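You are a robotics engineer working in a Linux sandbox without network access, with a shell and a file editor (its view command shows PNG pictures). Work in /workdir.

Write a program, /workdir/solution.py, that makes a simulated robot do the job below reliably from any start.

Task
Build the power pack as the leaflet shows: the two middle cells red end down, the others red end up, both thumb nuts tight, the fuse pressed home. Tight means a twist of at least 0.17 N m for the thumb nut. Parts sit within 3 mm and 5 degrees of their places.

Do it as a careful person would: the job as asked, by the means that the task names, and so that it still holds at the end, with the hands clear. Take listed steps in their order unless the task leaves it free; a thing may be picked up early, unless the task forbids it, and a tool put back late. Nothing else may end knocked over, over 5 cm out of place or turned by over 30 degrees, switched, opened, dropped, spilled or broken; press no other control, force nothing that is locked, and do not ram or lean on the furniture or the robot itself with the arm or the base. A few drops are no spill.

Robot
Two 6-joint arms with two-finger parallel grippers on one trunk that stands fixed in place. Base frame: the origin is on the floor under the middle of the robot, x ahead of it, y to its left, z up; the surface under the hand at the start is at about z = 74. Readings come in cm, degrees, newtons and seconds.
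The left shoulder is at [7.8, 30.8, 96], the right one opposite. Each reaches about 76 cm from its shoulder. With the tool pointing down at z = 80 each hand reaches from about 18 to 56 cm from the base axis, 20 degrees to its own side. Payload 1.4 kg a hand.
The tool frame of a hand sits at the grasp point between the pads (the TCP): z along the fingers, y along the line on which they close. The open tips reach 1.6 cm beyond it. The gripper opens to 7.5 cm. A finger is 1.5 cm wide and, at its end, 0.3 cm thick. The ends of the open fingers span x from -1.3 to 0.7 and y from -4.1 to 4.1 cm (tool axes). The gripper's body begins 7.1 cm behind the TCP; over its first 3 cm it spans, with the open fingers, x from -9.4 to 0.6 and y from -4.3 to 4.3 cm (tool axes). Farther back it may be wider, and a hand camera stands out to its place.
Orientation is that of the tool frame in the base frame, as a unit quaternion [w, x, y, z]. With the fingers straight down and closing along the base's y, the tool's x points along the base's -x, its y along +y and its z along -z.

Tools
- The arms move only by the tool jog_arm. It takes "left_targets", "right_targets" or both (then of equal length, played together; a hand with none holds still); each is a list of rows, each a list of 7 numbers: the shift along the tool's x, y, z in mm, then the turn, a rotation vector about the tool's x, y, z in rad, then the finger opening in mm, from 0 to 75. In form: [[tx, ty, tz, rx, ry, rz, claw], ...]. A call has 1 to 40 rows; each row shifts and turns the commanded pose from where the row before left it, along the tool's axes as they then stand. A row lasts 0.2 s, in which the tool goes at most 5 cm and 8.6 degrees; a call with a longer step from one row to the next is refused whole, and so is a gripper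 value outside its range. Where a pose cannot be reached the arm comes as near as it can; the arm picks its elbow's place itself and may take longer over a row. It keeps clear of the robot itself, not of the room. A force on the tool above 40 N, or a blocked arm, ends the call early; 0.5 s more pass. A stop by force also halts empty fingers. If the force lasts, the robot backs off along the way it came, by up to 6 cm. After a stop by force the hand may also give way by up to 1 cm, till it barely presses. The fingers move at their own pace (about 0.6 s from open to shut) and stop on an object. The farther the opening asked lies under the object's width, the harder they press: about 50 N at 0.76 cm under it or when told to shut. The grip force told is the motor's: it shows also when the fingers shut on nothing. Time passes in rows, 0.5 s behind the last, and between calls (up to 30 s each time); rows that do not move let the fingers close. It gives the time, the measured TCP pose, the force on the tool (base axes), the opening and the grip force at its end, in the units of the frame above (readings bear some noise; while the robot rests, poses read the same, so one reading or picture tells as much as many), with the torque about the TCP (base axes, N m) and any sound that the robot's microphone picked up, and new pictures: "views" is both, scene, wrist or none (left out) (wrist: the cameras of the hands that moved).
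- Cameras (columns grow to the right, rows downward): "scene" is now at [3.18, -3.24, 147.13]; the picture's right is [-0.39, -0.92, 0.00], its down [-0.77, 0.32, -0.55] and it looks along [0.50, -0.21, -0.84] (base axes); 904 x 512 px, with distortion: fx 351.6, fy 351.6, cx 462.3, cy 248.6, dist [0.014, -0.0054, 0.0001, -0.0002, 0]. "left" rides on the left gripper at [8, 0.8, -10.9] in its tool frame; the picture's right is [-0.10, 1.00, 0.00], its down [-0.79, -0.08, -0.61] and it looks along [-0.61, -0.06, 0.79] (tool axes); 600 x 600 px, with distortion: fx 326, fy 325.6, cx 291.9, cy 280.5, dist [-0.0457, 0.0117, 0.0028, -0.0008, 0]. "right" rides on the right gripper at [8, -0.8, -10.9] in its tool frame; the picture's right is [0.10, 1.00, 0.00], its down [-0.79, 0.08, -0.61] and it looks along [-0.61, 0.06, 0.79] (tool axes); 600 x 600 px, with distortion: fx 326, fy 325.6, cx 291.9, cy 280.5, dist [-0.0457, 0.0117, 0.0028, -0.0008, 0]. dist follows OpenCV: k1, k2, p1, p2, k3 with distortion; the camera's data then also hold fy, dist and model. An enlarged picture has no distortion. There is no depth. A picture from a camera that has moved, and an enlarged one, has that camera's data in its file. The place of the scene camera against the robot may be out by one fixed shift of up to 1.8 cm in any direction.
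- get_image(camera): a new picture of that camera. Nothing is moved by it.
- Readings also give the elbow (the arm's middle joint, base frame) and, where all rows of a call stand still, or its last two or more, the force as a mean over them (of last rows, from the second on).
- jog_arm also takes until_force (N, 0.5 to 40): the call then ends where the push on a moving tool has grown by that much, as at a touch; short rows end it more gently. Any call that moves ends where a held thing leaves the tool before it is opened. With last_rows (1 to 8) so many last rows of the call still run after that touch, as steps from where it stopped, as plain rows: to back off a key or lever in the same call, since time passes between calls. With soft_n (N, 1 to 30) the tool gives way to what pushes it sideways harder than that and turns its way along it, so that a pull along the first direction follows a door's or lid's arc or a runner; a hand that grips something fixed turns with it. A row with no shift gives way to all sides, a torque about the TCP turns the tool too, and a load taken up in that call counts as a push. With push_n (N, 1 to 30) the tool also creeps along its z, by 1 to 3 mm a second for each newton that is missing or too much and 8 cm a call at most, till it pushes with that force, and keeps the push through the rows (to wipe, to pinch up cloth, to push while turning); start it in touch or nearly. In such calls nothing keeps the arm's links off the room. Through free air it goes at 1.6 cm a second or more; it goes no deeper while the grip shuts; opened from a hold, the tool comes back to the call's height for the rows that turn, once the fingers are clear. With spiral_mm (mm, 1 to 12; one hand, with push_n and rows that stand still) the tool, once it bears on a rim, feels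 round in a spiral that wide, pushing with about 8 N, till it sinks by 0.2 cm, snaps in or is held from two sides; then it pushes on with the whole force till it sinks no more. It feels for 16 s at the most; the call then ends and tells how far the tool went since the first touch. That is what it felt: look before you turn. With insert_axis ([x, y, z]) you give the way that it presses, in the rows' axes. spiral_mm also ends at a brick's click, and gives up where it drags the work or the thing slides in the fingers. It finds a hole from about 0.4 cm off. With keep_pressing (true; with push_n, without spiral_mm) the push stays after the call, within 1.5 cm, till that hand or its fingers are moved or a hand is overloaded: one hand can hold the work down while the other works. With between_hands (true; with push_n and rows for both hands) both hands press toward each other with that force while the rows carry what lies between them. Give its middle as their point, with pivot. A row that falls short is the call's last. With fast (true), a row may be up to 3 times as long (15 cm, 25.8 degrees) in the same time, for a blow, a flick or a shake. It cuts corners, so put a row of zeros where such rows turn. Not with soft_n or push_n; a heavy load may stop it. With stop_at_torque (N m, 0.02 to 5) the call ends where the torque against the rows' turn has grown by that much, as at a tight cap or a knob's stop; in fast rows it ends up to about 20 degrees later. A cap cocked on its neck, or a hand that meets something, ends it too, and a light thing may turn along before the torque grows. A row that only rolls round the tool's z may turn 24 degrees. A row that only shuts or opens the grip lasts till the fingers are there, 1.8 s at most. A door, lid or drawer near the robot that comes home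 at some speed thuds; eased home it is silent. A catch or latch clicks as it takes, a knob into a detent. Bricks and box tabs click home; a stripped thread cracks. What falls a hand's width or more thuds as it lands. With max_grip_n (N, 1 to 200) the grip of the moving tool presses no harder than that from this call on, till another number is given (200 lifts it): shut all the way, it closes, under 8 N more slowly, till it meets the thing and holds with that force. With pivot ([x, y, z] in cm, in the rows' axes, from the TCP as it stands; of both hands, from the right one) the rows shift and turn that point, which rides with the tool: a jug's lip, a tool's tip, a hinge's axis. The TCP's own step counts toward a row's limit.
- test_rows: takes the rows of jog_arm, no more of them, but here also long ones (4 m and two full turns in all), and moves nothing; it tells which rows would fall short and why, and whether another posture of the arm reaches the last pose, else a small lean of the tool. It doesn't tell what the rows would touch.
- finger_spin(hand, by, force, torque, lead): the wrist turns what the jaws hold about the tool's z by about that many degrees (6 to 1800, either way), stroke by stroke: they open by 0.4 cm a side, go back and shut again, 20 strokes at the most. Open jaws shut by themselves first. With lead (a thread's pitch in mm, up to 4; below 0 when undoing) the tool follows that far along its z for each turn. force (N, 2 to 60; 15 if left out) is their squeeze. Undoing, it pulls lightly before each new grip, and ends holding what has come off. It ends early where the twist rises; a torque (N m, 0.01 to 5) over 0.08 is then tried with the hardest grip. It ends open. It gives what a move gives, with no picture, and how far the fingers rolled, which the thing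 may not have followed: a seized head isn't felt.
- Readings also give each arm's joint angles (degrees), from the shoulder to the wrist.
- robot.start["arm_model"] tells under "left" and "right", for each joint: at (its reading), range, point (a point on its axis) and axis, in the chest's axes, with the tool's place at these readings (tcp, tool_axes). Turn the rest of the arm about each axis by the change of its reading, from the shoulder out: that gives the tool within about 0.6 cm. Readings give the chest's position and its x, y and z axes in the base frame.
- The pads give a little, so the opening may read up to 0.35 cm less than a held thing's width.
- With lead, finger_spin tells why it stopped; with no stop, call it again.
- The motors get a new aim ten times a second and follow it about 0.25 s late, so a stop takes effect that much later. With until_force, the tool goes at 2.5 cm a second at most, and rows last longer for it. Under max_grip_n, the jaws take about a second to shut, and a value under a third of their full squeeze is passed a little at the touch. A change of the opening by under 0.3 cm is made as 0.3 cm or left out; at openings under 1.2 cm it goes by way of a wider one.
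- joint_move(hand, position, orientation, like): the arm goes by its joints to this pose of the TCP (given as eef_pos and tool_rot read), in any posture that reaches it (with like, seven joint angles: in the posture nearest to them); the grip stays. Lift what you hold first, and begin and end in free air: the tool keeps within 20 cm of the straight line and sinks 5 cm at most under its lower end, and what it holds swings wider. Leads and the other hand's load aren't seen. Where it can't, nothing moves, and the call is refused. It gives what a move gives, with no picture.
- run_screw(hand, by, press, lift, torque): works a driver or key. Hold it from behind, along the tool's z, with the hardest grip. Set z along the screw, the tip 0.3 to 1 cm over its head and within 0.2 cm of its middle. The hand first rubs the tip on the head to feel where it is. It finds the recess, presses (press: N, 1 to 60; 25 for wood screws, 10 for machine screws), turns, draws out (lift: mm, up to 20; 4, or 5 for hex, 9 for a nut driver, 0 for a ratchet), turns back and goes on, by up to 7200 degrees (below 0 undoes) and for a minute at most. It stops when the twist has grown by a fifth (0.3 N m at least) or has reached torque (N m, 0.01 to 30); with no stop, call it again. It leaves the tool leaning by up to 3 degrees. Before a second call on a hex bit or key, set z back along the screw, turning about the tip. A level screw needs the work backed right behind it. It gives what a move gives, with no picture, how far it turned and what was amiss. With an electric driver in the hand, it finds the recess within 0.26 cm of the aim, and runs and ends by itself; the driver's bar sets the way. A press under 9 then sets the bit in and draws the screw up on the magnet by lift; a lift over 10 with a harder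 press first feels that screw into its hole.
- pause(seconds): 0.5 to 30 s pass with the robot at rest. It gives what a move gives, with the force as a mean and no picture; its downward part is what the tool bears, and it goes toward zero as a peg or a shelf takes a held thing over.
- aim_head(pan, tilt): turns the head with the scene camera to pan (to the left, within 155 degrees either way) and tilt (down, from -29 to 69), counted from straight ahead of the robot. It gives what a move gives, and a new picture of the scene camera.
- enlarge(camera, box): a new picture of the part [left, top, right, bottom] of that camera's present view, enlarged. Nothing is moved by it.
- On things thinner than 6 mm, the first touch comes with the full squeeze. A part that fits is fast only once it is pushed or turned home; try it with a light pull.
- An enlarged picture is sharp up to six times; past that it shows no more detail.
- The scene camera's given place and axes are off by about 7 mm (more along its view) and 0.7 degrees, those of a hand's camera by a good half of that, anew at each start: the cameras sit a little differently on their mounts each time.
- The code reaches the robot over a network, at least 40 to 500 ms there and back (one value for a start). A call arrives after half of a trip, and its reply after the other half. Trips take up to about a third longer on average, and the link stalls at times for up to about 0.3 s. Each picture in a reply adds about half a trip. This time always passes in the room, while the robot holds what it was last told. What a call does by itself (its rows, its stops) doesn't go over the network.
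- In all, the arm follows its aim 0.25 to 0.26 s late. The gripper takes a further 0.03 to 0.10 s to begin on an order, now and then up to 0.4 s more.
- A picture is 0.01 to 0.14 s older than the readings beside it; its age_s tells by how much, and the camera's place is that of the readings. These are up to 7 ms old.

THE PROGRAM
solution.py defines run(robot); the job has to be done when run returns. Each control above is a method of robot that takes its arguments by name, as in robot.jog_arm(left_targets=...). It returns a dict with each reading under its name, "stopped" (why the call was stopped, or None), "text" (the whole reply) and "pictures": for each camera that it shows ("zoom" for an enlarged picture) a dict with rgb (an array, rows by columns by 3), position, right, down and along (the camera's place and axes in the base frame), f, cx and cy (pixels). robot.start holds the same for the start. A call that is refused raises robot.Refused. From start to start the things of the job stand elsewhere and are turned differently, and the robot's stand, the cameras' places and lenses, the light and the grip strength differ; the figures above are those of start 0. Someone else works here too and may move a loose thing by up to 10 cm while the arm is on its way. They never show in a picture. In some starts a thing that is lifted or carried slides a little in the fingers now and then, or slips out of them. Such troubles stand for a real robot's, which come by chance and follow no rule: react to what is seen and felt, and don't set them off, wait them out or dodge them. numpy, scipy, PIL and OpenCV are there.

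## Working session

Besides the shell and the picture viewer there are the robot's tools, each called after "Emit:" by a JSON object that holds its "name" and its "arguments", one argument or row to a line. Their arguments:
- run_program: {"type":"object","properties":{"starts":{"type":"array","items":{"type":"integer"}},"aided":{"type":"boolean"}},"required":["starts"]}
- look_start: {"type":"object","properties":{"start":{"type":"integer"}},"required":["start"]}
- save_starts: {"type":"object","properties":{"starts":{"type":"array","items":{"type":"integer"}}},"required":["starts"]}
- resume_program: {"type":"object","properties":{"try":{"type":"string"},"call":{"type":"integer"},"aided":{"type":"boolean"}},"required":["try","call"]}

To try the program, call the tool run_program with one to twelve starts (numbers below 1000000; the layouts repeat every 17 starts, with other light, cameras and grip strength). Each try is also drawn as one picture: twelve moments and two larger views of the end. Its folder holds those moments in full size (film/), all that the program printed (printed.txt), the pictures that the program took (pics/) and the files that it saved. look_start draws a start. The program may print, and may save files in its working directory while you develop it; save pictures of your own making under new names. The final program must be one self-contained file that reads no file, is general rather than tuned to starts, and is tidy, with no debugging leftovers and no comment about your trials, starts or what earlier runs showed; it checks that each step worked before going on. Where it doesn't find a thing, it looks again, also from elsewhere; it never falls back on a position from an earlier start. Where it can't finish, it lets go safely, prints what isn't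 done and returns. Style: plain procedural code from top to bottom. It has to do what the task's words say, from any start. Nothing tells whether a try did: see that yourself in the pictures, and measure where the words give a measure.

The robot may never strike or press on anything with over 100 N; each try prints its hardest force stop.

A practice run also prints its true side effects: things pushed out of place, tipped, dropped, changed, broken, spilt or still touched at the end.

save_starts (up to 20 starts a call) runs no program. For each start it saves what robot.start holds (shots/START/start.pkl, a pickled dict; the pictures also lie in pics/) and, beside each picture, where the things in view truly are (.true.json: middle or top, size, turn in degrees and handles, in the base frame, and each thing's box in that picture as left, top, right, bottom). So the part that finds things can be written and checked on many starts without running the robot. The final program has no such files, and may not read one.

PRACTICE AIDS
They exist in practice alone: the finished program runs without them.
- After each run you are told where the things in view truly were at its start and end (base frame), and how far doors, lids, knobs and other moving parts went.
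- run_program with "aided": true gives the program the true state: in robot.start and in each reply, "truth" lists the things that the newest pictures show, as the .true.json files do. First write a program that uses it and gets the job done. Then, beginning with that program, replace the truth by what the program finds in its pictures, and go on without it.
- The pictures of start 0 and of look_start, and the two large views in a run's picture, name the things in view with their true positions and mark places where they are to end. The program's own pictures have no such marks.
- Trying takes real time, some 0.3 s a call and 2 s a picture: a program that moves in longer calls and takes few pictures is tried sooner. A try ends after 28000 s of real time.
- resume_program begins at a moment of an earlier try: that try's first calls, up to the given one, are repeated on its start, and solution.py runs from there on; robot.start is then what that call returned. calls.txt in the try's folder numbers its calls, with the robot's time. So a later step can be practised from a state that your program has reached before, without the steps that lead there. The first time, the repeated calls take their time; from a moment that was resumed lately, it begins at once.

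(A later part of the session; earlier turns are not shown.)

```bash
cd /workdir; ls -R runs/002_start0; head -c 6000 runs/002_start0/printed.txt; cat runs/002_start0/calls.txt
```

```text
runs/002_start0:
calls.txt
film
film.png
pics
printed.txt
solution.py

runs/002_start0/film:
00_0s.png
01_0s.png
02_0s.png
03_3s.png
04_3s.png
05_3s.png
06_3s.png
07_3s.png
08_3s.png
09_5s.png
10_5s.png
11_5s.png

runs/002_start0/pics:
000_left.json
000_left.png
000_right.json
000_right.png
000_scene.json
000_scene.png
002_scene.json
002_scene.png
003_zoom.json
003_zoom.png
004_zoom.json
004_zoom.png
005_zoom.json
005_zoom.png
006_zoom.json
006_zoom.png
007_zoom.json
007_zoom.png
{'stopped': None, 'text': 'time_s: 0.0\nleft_eef_pos: [28.34, 42.71, 95.77]\nleft_tool_rot: [-0.008, -0.005, 1.0, 0.002]\nleft_force: [-0.7, 0.4, -0.2]\nleft_ft_torque: [-0.02, -0.02, 0.03]\nleft_grip_width: 7.49\nleft_grip_force: 0.1\nleft_joint angles: [-25.2, 6.2, 0.0, 103.3, 71.2, 90.6, -24.6]\nleft_elbow: [10.39, 32.11, 122.2]\nright_eef_pos: [35.25, -17.54, 96.23]\nright_tool_rot: [0.001, -0.004, 1.0, 0.007]\nright_force: [-0.5, -0.6, -0.3]\nright_ft_torque: [0.0, 0.01, 0.02]\nright_grip_width: 7.49\nright_grip_force: 0.0\nright_joint angles: [20.1, 18.8, 0.0, 86.6, 74.2, 89.3, 19.6]\nright_elbow: [15.9, -26.41, 121.0]\nchest position: [-0.0, -0.02, 96.0]\nchest axes: [[1.0, 0.0, 0.0], [0.0, 1.0, 0.0], [0.0, 0.0, 1.0]]\nhead pan, tilt: [-22.6, 57.0]', 'time_s': 0.0, 'left_eef_pos': [28.34, 42.71, 95.77], 'left_tool_rot': [-0.008, -0.005, 1.0, 0.002], 'left_force': [-0.7, 0.4, -0.2], 'left_ft_torque': [-0.02, -0.02, 0.03], 'left_grip_width': 7.49, 'left_grip_force': 0.1, 'left_joint angles': [-25.2, 6.2, 0.0, 103.3, 71.2, 90.6, -24.6], 'left_elbow': [10.39, 32.11, 122.2], 'right_eef_pos': [35.25, -17.54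, 96.23], 'right_tool_rot': [0.001, -0.004, 1.0, 0.007], 'right_force': [-0.5, -0.6, -0.3], 'right_ft_torque': [0.0, 0.01, 0.02], 'right_grip_width': 7.49, 'right_grip_force': 0.0, 'right_joint angles': [20.1, 18.8, 0.0, 86.6, 74.2, 89.3, 19.6], 'right_elbow': [15.9, -26.41, 121.0], 'chest position': [-0.0, -0.02, 96.0], 'chest axes': [[1.0, 0.0, 0.0], [0.0, 1.0, 0.0], [0.0, 0.0, 1.0]], 'head pan, tilt': [-22.6, 57.0], 'pictures': ['scene', 'right', 'left'], 'arm_model': {'left': {'at': [-25.18, 6.17, 0.0, 103.31, 71.25, 90.6, -24.58], 'range': [[-148.0, 173.0], [-88.0, 118.0], [0.0, 0.0], [2.0, 175.0], [-88.0, 88.0], [2.0, 178.0], [-118.0, 118.0]], 'point': [[6.0, 30.0, -4.09], [7.81, 30.85, 0.0], [7.81, 30.85, 0.0], [10.38, 32.06, 26.25], [33.09, 42.74, 23.73], [36.58, 44.38, 16.28], [32.95, 42.71, 12.81]], 'axis': [[0.0, 0.0, -1.0], [-0.4255, 0.9049, 0.0], [0.0, 0.0, 0.0], [-0.4255, 0.9049, 0.0], [-0.4255, 0.9049, 0.0], [0.9049, 0.4255, -0.0127], [0.0159, -0.0042, 0.9999]], 'slides': [False, False, False, False, False, False, False], 'tcp': [28.34, 42.72, -0.22], 'tool_axes': [[-0.9998, -0.0106, 0.0159], [-0.0105, 0.9999, 0.0043], [-0.0159, 0.0042, -0.9999]]}, 'right': {'at': [20.07, 18.84, 0.0, 86.59, 74.2, 89.33, 19.57], 'range': [[-148.0, 173.0], [-88.0, 118.0], [0.0, 0.0], [2.0, 175.0], [-88.0, 88.0], [2.0, 178.0], [-118.0, 118.0]], 'point': [[6.0, -30.0, -4.09], [7.88, -29.31, 0.0], [7.88, -29.31, 0.0], [15.88, -26.39, 24.99], [39.57, -17.74, 24.25], [43.32, -16.37, 16.88], [39.62, -17.67, 13.32]], 'axis': [[0.0, 0.0, 1.0], [-0.3431, 0.9393, 0.0], [0.0, 0.0, 0.0], [-0.3431, 0.9393, 0.0], [-0.3431, 0.9393, 0.0], [-0.9393, -0.3431, -0.0065], [0.002, 0.0132, -0.9999]], 'slides': [False, False, False, False, False, False, False], 'tcp': [35.25, -17.54, 0.22], 'tool_axes':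 [[-1.0, -0.0087, -0.0021], [-0.0087, 0.9999, 0.0132], [0.002, 0.0132, -0.9999]]}}}
time_s: 1.7
left_eef_pos: [28.34, 42.7, 95.77]
left_tool_rot: [-0.008, -0.005, 1.0, 0.003]
left_force: [-0.2, -0.4, 0.1]
left_ft_torque: [0.03, 0.0, -0.01]
left_grip_width: 7.49
left_grip_force: 0.1
left_joint angles: [-25.2, 6.2, 0.0, 103.3, 71.3, 90.6, -24.6]
left_elbow: [10.39, 32.11, 122.2]
right_eef_pos: [34.86, -37.21, 95.95]
right_tool_rot: [-0.006, 0.016, 1.0, 0.005]
right_force: [-5.2, 0.9, -2.3]
right_ft_torque: [0.06, 0.03, -0.06]
right_grip_width: 7.49
right_grip_force: 0.0
right_joint angles: [-12.6, 15.9, 0.0, 91.2, 73.7, 89.7, -10.8]
right_elbow: [14.99, -32.01, 121.4]
right joints allow a turn about the tool's z of: [140.0, -110.0]
chest position: [-0.0, -0.03, 96.0]
chest axes: [[1.0, 0.0, 0.0], [0.0, 1.0, 0.0001], [0.0, -0.0001, 1.0]]
head pan, tilt: [-22.6, 57.0]
{'stopped': None, 'text': 'time_s: 3.1\nleft_eef_pos: [28.34, 42.71, 95.77]\nleft_tool_rot: [-0.008, -0.005, 1.0, 0.003]\nleft_force: [-0.6, 0.1, 0.3]\nleft_ft_torque: [0.03, 0.0, 0.0]\nleft_grip_width: 7.49\nleft_grip_force: 0.0\nleft_joint angles: [-25.2, 6.2, 0.0, 103.3, 71.3, 90.6, -24.6]\nleft_elbow: [10.39, 32.11, 122.2]\nright_eef_pos: [34.86, -37.51, 96.0]\nright_tool_rot: [-0.005, 0.001, 1.0, 0.004]\nright_force: [-5.5, 0.7, -2.3]\nright_ft_torque: [-0.04, 0.06, -0.02]\nright_grip_width: 7.49\nright_grip_force: 0.1\nright_joint angles: [-12.9, 15.9, 0.0, 91.1, 73.7, 89.7, -12.8]\nright_elbow: [15.0, -32.1, 121.41]\nchest position: [-0.0, -0.02, 96.0]\nchest axes: [[1.0, 0.0, 0.0], [0.0, 1.0, 0.0], [0.0, 0.0, 1.0]]\nhead pan, tilt: [-5.0, 45.1]', 'time_s': 3.1, 'left_eef_pos': [28.34, 42.71, 95.77], 'left_tool_rot': [-0.008, -0.005, 1.0, 0.003], 'left_force': [-0.6, 0.1, 0.3], 'left_ft_torque': [0.03, 0.0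, 0.0], 'left_grip_width': 7.49, 'left_grip_force': 0.0, 'left_joint angles': [-25.2, 6.2, 0.0, 103.3, 71.3, 90.6, -24.6], 'left_elbow': [10.39, 32.11, 122.2], 'right_eef_pos': [34.86, -37.51, 96.0], 'right_tool_rot': [-0.005, 0.001, 1.0, 0.004], 'right_force': [-5.5, 0.7, -2.3], 'right_ft_torque': [-0.04, 0.06, -0.02], 'right_grip_width': 7.49, 'right_grip_force': 0.1, 'right_joint angles': [-12.9, 15.9, 0.0, 91.1, 73.7, 89.7, -12.8], 'right_elbow': [15.0, -32.1, 121.41], 'chest position': [-0.0, -0.02, 96.0], 'chest axes': [[1.0, 0.0, 0.0], [0.0, 1.0, 0.0], [0.0, 0.0, 1.0]], 'head pan, tilt': [-5.0, 45.1], 'pictures': {'scene': ['position', 'right', 'down', 'along', 'f', 'cx', 'cy', 'fy', 'dist', 'model', 'age_s', 'rgb']}}
2.33 times; it has an f, cx and cy of its own
5.14 times; it has an f, cx and cy of its own
5.14 times; it has an f, cx and cy of its own
5.13 times; it has an f, cx and cy of its own
5.13 times; it has an f, cx and cy of its own
1 1.7 s jog_arm
2 3.1 s aim_head
3 3.5 s enlarge
4 3.8 s enlarge
5 4.2 s enlarge
6 4.5 s enlarge
7 4.9 s enlarge
```

View /workdir/runs/002_start0/pics/003_zoom.png

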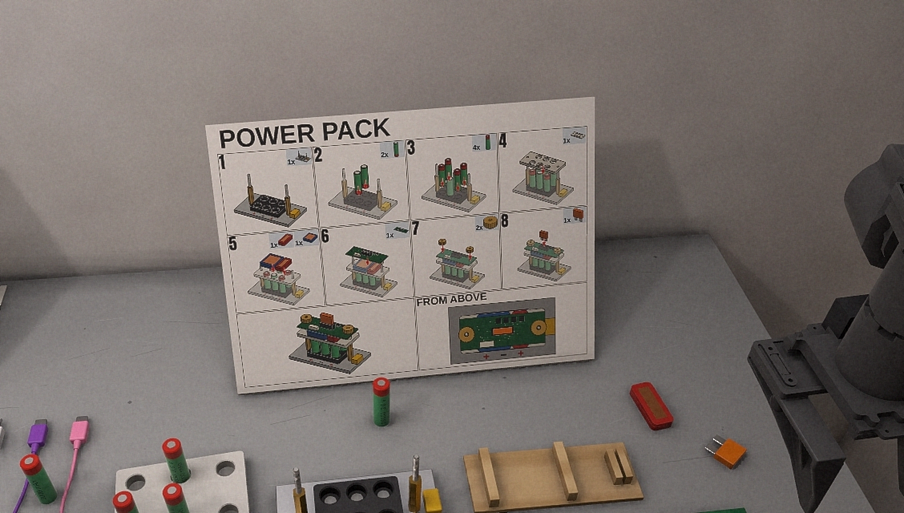

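View /workdir/runs/002_start0/pics/002_scene.png

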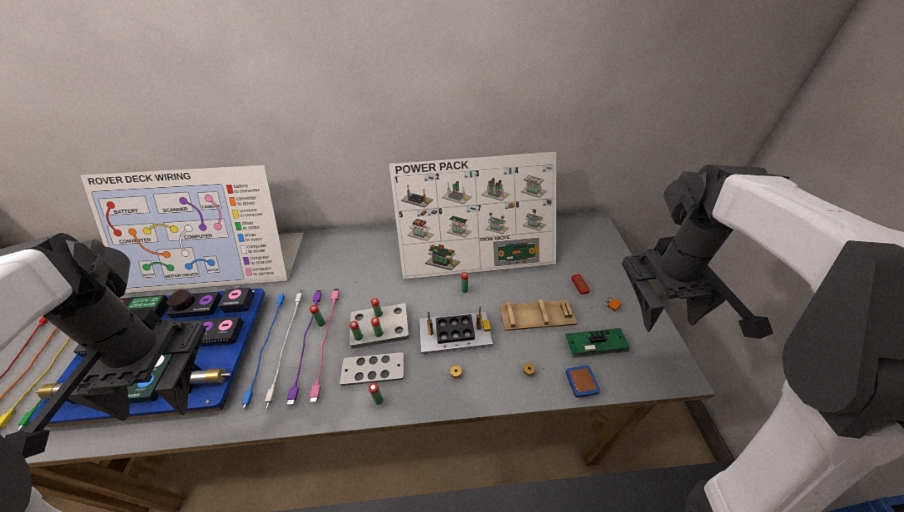

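View /workdir/runs/002_start0/film.png

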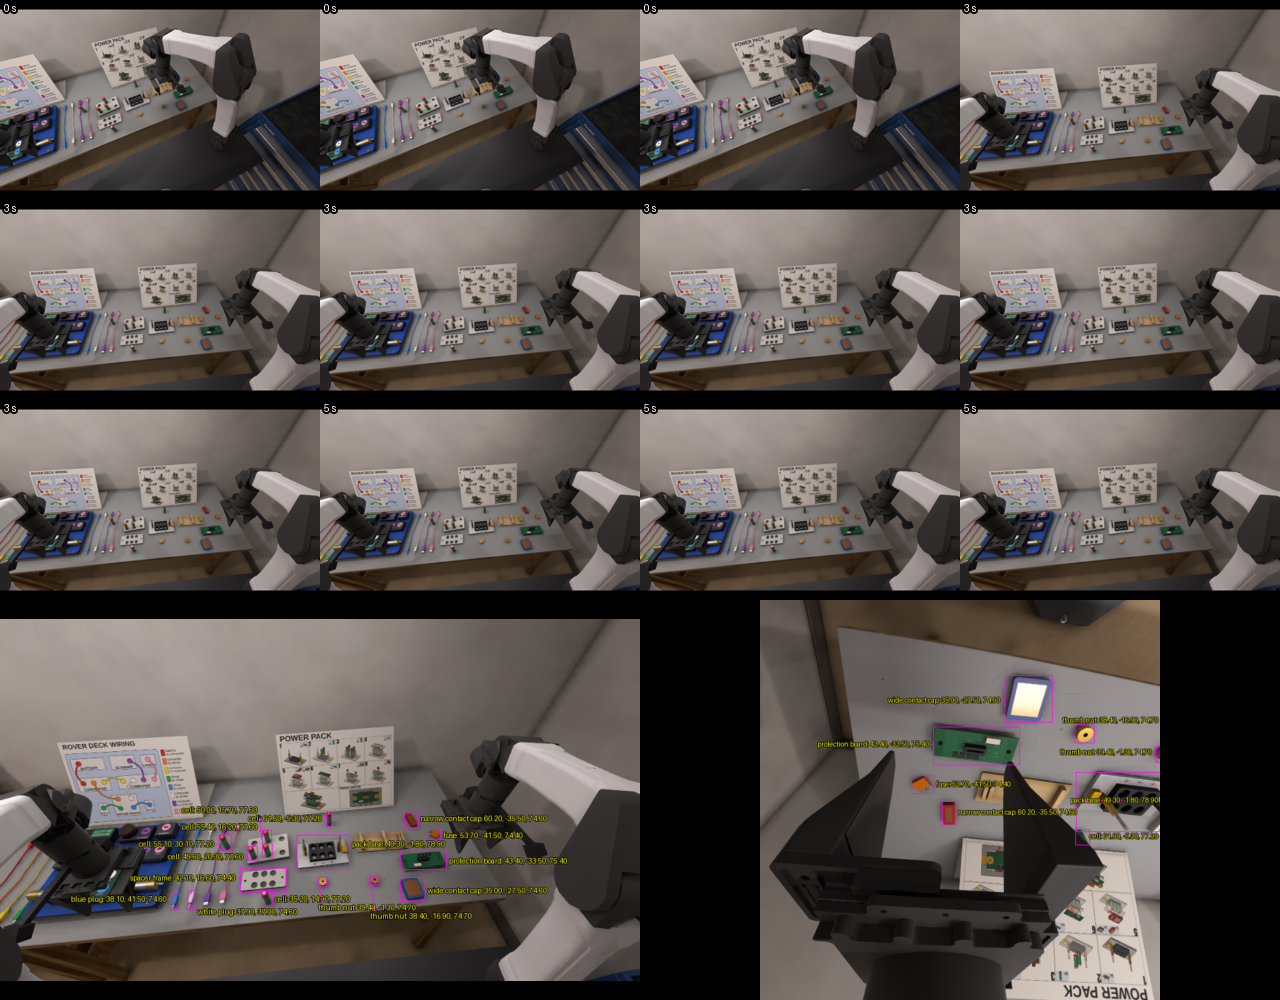

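```bash
cd /workdir; cat > solution.py <<'EOF'
import numpy as np
def run(robot):
    r=robot.jog_arm(right_targets=[[0,-40,0,0,0,0,75]]*5, views="none")
    r=robot.aim_head(pan=-5,tilt=45)
    for box in ([390,160,480,230],[470,150,560,230],[390,205,480,280],[470,205,560,280],[410,300,500,360],[330,290,420,410],[490,270,630,350],[520,320,640,400]):
        r=robot.enlarge(camera='scene',box=box)
        print(r['text'], {k:v for k,v in r['pictures']['zoom'].items() if k!='rgb'}, r['pictures']['zoom']['rgb'].shape)
EOF
```

```text
(no output)
```

Emit:
{"name": "run_program", "arguments": {
  "starts": [0]
}}

```text
start 0: the program ran to its end; ended at 6 s after 10 calls; force stops 0; side effects: none; picture: runs/003_start0/film.png
truly, at the start (base frame, cm): pack base middle [49.3, -1.8, 78.9], turned -88.0 degrees; cell middle [55.1, 30.1, 77.2], turned -114.0 degrees; cell middle [55.4, 16.2, 77.6], turned -85.0 degrees; cell middle [61.6, -5.3, 77.2], turned -59.0 degrees; cell middle [49.6, 20.3, 77.6], turned -85.0 degrees; cell middle [50.0, 15.7, 77.6], turned -85.0 degrees; cell middle [35.2, 14.9, 77.2], turned -122.0 degrees; spacer frame middle [42.1, 16.6, 74.4], turned -90.0 degrees; wide contact cap middle [35.0, -27.5, 74.6], turned -86.0 degrees; narrow contact cap middle [60.2, -35.5, 74.6], turned -81.0 degrees; protection board middle [43.4, -33.5, 75.4], turned -89.0 degrees; thumb nut middle [39.4, -1.3, 74.7], turned -172.0 degrees; thumb nut middle [38.4, -16.9, 74.7], turned 147.0 degrees; fuse middle [53.7, -41.5, 74.4], turned -51.0 degrees; blue plug middle [38.1, 41.5, 74.6], turned -90.0 degrees; white plug middle [37.9, 37.0, 74.6], turned -90.0 degrees
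truly, at the end (base frame, cm): pack base middle [49.3, -1.8, 78.9], turned -88.0 degrees; cell middle [55.1, 30.1, 77.2], turned -114.0 degrees; cell middle [55.4, 16.2, 77.6], turned -85.0 degrees; cell middle [61.6, -5.3, 77.2], turned -59.0 degrees; cell middle [49.6, 20.3, 77.6], turned -85.0 degrees; cell middle [50.0, 15.7, 77.6], turned -85.0 degrees; cell middle [35.2, 14.9, 77.2], turned -122.0 degrees; spacer frame middle [42.1, 16.6, 74.4], turned -90.0 degrees; wide contact cap middle [35.0, -27.5, 74.6], turned -86.0 degrees; narrow contact cap middle [60.2, -35.5, 74.6], turned -81.0 degrees; protection board middle [43.4, -33.5, 75.4], turned -89.0 degrees; thumb nut middle [39.4, -1.3, 74.7], turned -172.0 degrees; thumb nut middle [38.4, -16.9, 74.7], turned 147.0 degrees; fuse middle [53.7, -41.5, 74.4], turned -51.0 degrees; blue plug middle [38.1, 41.5, 74.6], turned -90.0 degrees; white plug middle [37.9, 37.0, 74.6], turned -90.0 degrees
7.33 times; it has an f, cx and cy of its own {'position': array([  5.35,  -0.86, 149.05]), 'right': array([-0.0866, -0.9962,  0.    ]), 'down': array([-0.7046,  0.0613, -0.7069]), 'along': array([ 0.7043, -0.0612, -0.7073]), 'f': 2577.8, 'cx': 651.9, 'cy': 649.2, 'age_s': 0.048} (513, 904, 3)
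6.42 times; it has an f, cx and cy of its own {'position': array([  5.35,  -0.86, 149.05]), 'right': array([-0.0866, -0.9962,  0.    ]), 'down': array([-0.7046,  0.0613, -0.7069]), 'along': array([ 0.7043, -0.0612, -0.7073]), 'f': 2257.5, 'cx': 113.9, 'cy': 632.3, 'age_s': 0.021} (513, 904, 3)
6.84 times; it has an f, cx and cy of its own {'position': array([  5.35,  -0.86, 149.05]), 'right': array([-0.0866, -0.9962,  0.    ]), 'down': array([-0.7046,  0.0613, -0.7069]), 'along': array([ 0.7043, -0.0612, -0.7073]), 'f': 2404.3, 'cx': 638.6, 'cy': 297.9, 'age_s': 0.047} (513, 904, 3)
6.84 times; it has an f, cx and cy of its own {'position': array([  5.35,  -0.86, 149.05]), 'right': array([-0.0866, -0.9962,  0.    ]), 'down': array([-0.7046,  0.0613, -0.7069]), 'along': array([ 0.7043, -0.0612, -0.7073]), 'f': 2404.3, 'cx': 92.0, 'cy': 297.9, 'age_s': 0.03} (513, 904, 3)
8.57 times; it has an f, cx and cy of its own {'position': array([  5.35,  -0.86, 149.05]), 'right': array([-0.0866, -0.9962,  0.    ]), 'down': array([-0.7046,  0.0613, -0.7069]), 'along': array([ 0.7043, -0.0612, -0.7073]), 'f': 3012.1, 'cx': 514.3, 'cy': -440.1, 'age_s': 0.023} (513, 904, 3)
4.29 times; it has an f, cx and cy of its own {'position': array([  5.35,  -0.86, 149.05]), 'right': array([-0.0866, -0.9962,  0.    ]), 'down': array([-0.7046,  0.0613, -0.7069]), 'along': array([ 0.7043, -0.0612, -0.7073]), 'f': 1507.1, 'cx': 825.1, 'cy': -177.0, 'age_s': 0.05} (513, 904, 3)
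6.41 times; it has an f, cx and cy of its own {'position': array([  5.35,  -0.86, 149.05]), 'right': array([-0.0866, -0.9962,  0.    ]), 'down': array([-0.7046,  0.0613, -0.7069]), 'along': array([ 0.7043, -0.0612, -0.7073]), 'f': 2255.2, 'cx': -173.4, 'cy': -137.0, 'age_s': 0.033} (513, 904, 3)
6.42 times; it has an f, cx and cy of its own {'position': array([  5.35,  -0.86, 149.05]), 'right': array([-0.0866, -0.9962,  0.    ]), 'down': array([-0.7046,  0.0613, -0.7069]), 'along': array([ 0.7043, -0.0612, -0.7073]), 'f': 2257.5, 'cx': -301.5, 'cy': -456.7, 'age_s': 0.026} (513, 904, 3)
```

View /workdir/runs/003_start0/pics/003_zoom.png

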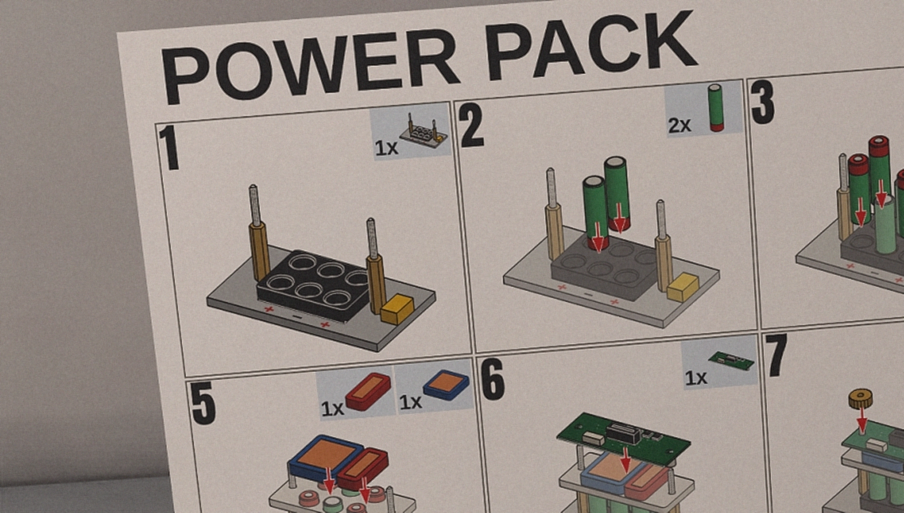

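View /workdir/runs/003_start0/pics/004_zoom.png

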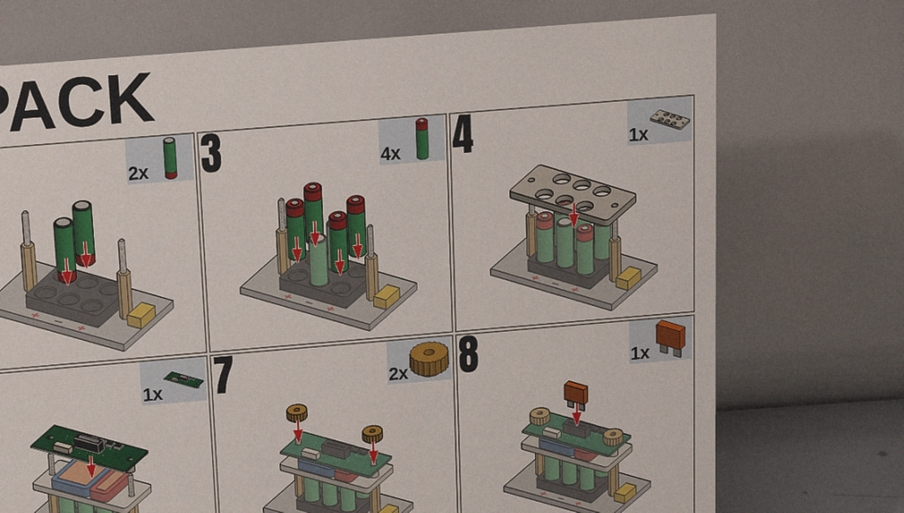

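View /workdir/runs/003_start0/pics/005_zoom.png

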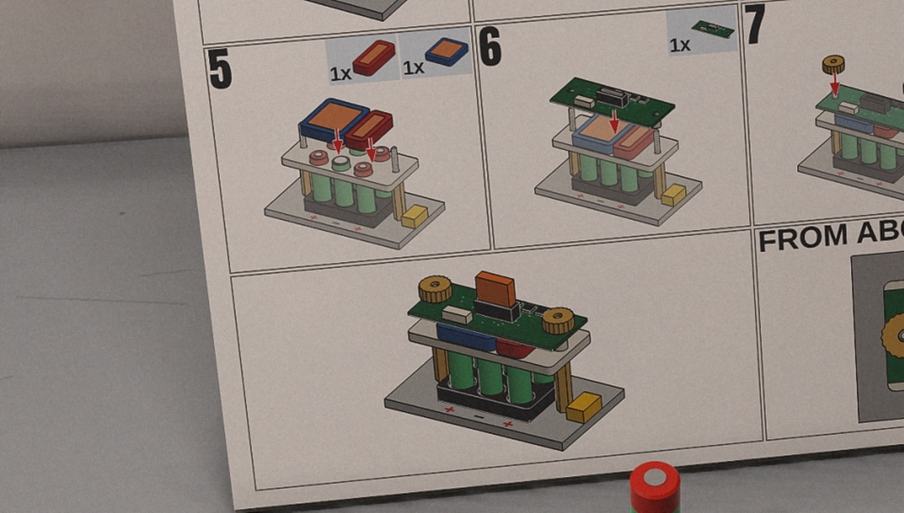

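View /workdir/runs/003_start0/pics/006_zoom.png

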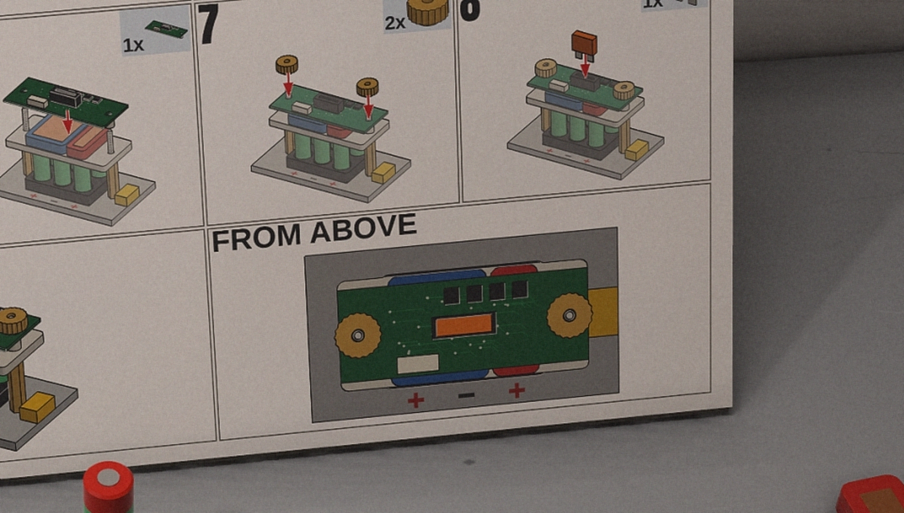

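View /workdir/runs/003_start0/pics/007_zoom.png

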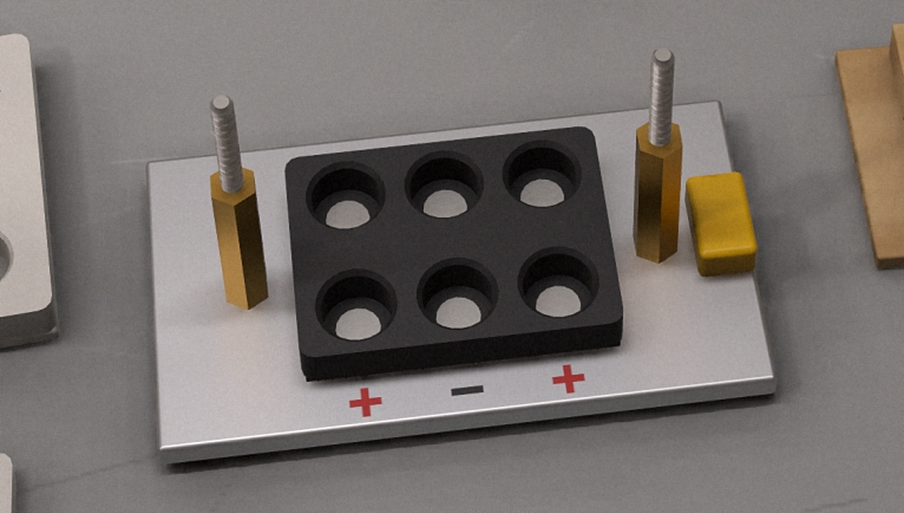

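View /workdir/runs/003_start0/pics/008_zoom.png

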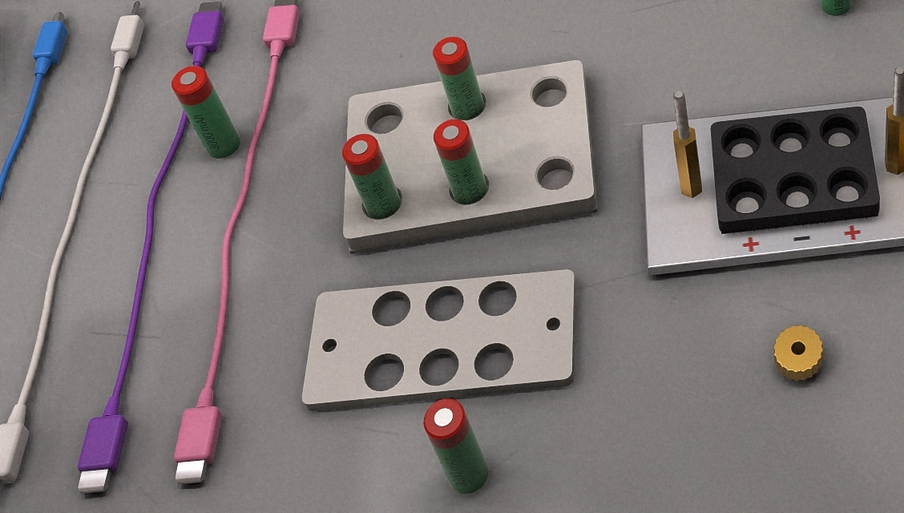

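View /workdir/runs/003_start0/pics/009_zoom.png

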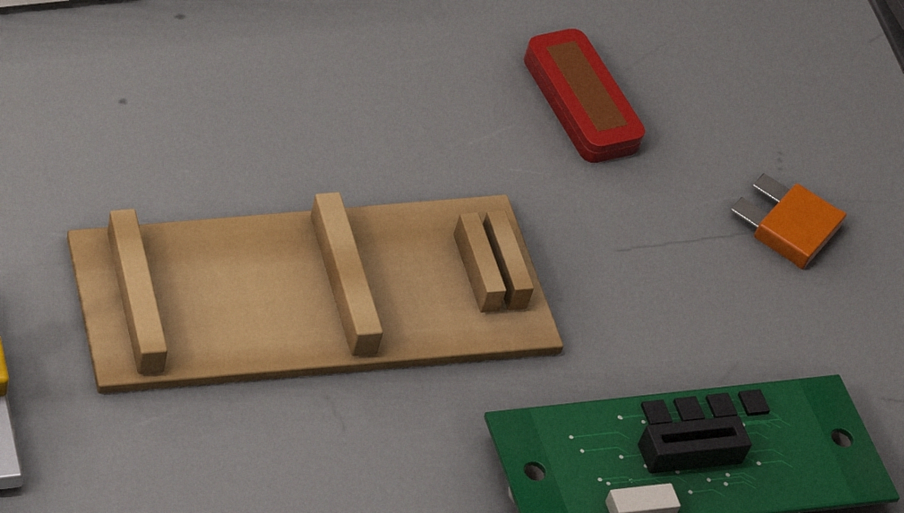

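View /workdir/runs/003_start0/pics/010_zoom.png

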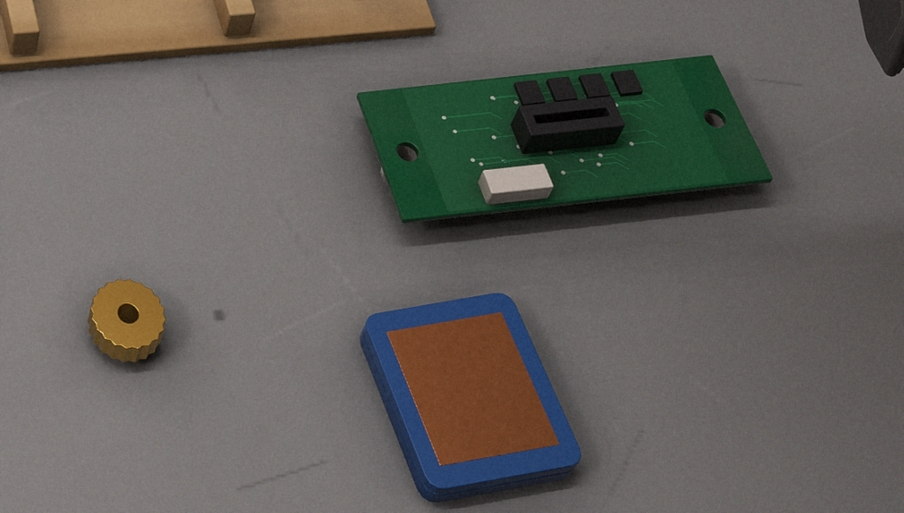

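```bash
cd /workdir; cat > dev/mont.py <<'EOF'
import cv2, numpy as np, sys
def mont(ims, cols, out, w=None):
    ims=[cv2.imread(i) if isinstance(i,str) else i for i in ims]
    if w: ims=[cv2.resize(i,(w,int(i.shape[0]*w/i.shape[1])),interpolation=cv2.INTER_AREA) for i in ims]
    H=max(i.shape[0] for i in ims); W=max(i.shape[1] for i in ims)
    rows=(len(ims)+cols-1)//cols
    M=np.zeros((rows*H,cols*W,3),np.uint8)
    for k,i in enumerate(ims):
        if i.ndim==2: i=cv2.cvtColor(i,cv2.COLOR_GRAY2BGR)
        M[k//cols*H:k//cols*H+i.shape[0],k%cols*W:k%cols*W+i.shape[1]]=i
    cv2.imwrite(out,M)
if __name__=='__main__':
    mont(sys.argv[4:],int(sys.argv[2]),sys.argv[1],int(sys.argv[3]) or None)
EOF
python3 - <<'EOF'
import pickle,sys
sys.path.insert(0,'dev')
from mont import *
ims=[]
for s in range(17):
    d=pickle.load(open(f'shots/{s}/start.pkl','rb'))
    p=d['pictures']
    print(s,d['left_eef_pos'],d['right_eef_pos'],d['head pan, tilt'],p['scene']['position'],p['scene']['f'],p['scene']['rgb'].shape,p['left']['f'],p['right']['f'],p['left']['dist'],p['left']['cx'],p['left']['cy'])
    ims.append(p['scene']['rgb'][60:420,150:700,::-1].copy())
mont(ims[:9],3,'dev/a.png'); mont(ims[9:],3,'dev/b.png')
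EOF
```

```text
0 [28.34, 42.71, 95.77] [35.25, -17.54, 96.23] [-22.6, 57.0] [  3.18  -3.24 147.13] 351.6 (512, 904, 3) 326.0 326.0 [-0.0457  0.0117  0.0028 -0.0008  0.    ] 291.9 280.5
1 [30.89, 36.87, 95.96] [29.4, -26.23, 96.2] [-12.3, 58.1] [  3.47  -1.77 146.95] 317.1 (512, 904, 3) 326.0 326.0 [-0.0457  0.0117  0.0028 -0.0008  0.    ] 291.9 280.5
2 [31.67, 9.86, 96.41] [25.75, -8.98, 100.15] [10.9, 65.9] [  2.3    1.34 145.92] 321.8 (512, 904, 3) 326.0 326.0 [-0.0457  0.0117  0.0028 -0.0008  0.    ] 291.9 280.5
3 [27.26, 1.15, 99.15] [30.31, -29.73, 96.18] [-1.3, 62.9] [  2.92  -0.18 146.3 ] 410.8 (512, 904, 3) 326.0 326.0 [-0.0457  0.0117  0.0028 -0.0008  0.    ] 291.9 280.5
4 [27.1, 44.65, 95.83] [29.15, -16.21, 101.11] [1.4, 58.9] [  3.53   0.2  146.84] 362.7 (512, 904, 3) 326.0 326.0 [-0.0457  0.0117  0.0028 -0.0008  0.    ] 291.9 280.5
5 [28.3, 43.73, 96.08] [29.93, -14.54, 99.04] [-13.0, 58.9] [  3.33  -1.83 146.84] 388.9 (512, 904, 3) 326.0 326.0 [-0.0457  0.0117  0.0028 -0.0008  0.    ] 291.9 280.5
6 [28.06, 43.47, 95.88] [31.92, -23.08, 99.93] [-13.0, 63.6] [  2.61  -1.67 146.2 ] 401.5 (512, 904, 3) 326.0 326.0 [-0.0457  0.0117  0.0028 -0.0008  0.    ] 291.9 280.5
7 [25.6, 47.0, 100.23] [31.97, -8.62, 96.29] [-18.7, 56.0] [  3.51  -2.75 147.27] 332.4 (512, 904, 3) 326.0 326.0 [-0.0457  0.0117  0.0028 -0.0008  0.    ] 291.9 280.5
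8 [32.2, 9.39, 96.15] [34.44, -19.06, 96.12] [-9.0, 61.7] [  3.01  -1.21 146.46] 388.8 (512, 904, 3) 326.0 326.0 [-0.0457  0.0117  0.0028 -0.0008  0.    ] 291.9 280.5
9 [32.16, 9.57, 96.14] [30.65, -24.73, 96.13] [-15.2, 64.0] [  2.49  -1.93 146.16] 406.3 (512, 904, 3) 326.0 326.0 [-0.0457  0.0117  0.0028 -0.0008  0.    ] 291.9 280.5
10 [27.36, 44.48, 95.97] [24.97, -47.65, 96.14] [-9.9, 60.3] [  3.21  -1.36 146.64] 330.5 (512, 904, 3) 326.0 326.0 [-0.0457  0.0117  0.0028 -0.0008  0.    ] 291.9 280.5
11 [26.78, 45.75, 99.56] [31.01, -13.13, 96.56] [-0.6, 56.7] [ 3.8600e+00 -9.0000e-02  1.4716e+02] 410.7 (512, 904, 3) 326.0 326.0 [-0.0457  0.0117  0.0028 -0.0008  0.    ] 291.9 280.5
12 [27.22, 45.09, 95.85] [30.7, -12.65, 96.24] [0.5, 63.3] [2.8600e+00 7.0000e-02 1.4625e+02] 335.9 (512, 904, 3) 326.0 326.0 [-0.0457  0.0117  0.0028 -0.0008  0.    ] 291.9 280.5
13 [29.21, 41.87, 95.9] [33.21, -21.3, 96.3] [-17.3, 60.2] [  2.99  -2.37 146.66] 360.9 (512, 904, 3) 326.0 326.0 [-0.0457  0.0117  0.0028 -0.0008  0.    ] 291.9 280.5
14 [30.3, 14.25, 96.14] [30.37, -13.84, 96.2] [-5.7, 66.8] [  2.23  -0.68 145.8 ] 388.8 (512, 904, 3) 326.0 326.0 [-0.0457  0.0117  0.0028 -0.0008  0.    ] 291.9 280.5
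15 [27.03, 44.7, 99.52] [33.92, -20.01, 96.26] [-0.4, 52.2] [ 4.4900e+00 -5.0000e-02  1.4786e+02] 354.6 (512, 904, 3) 326.0 326.0 [-0.0457  0.0117  0.0028 -0.0008  0.    ] 291.9 280.5
16 [27.73, 44.21, 96.14] [30.1, -14.49, 96.24] [-14.8, 62.3] [  2.75  -1.95 146.37] 393.1 (512, 904, 3) 326.0 326.0 [-0.0457  0.0117  0.0028 -0.0008  0.    ] 291.9 280.5
```

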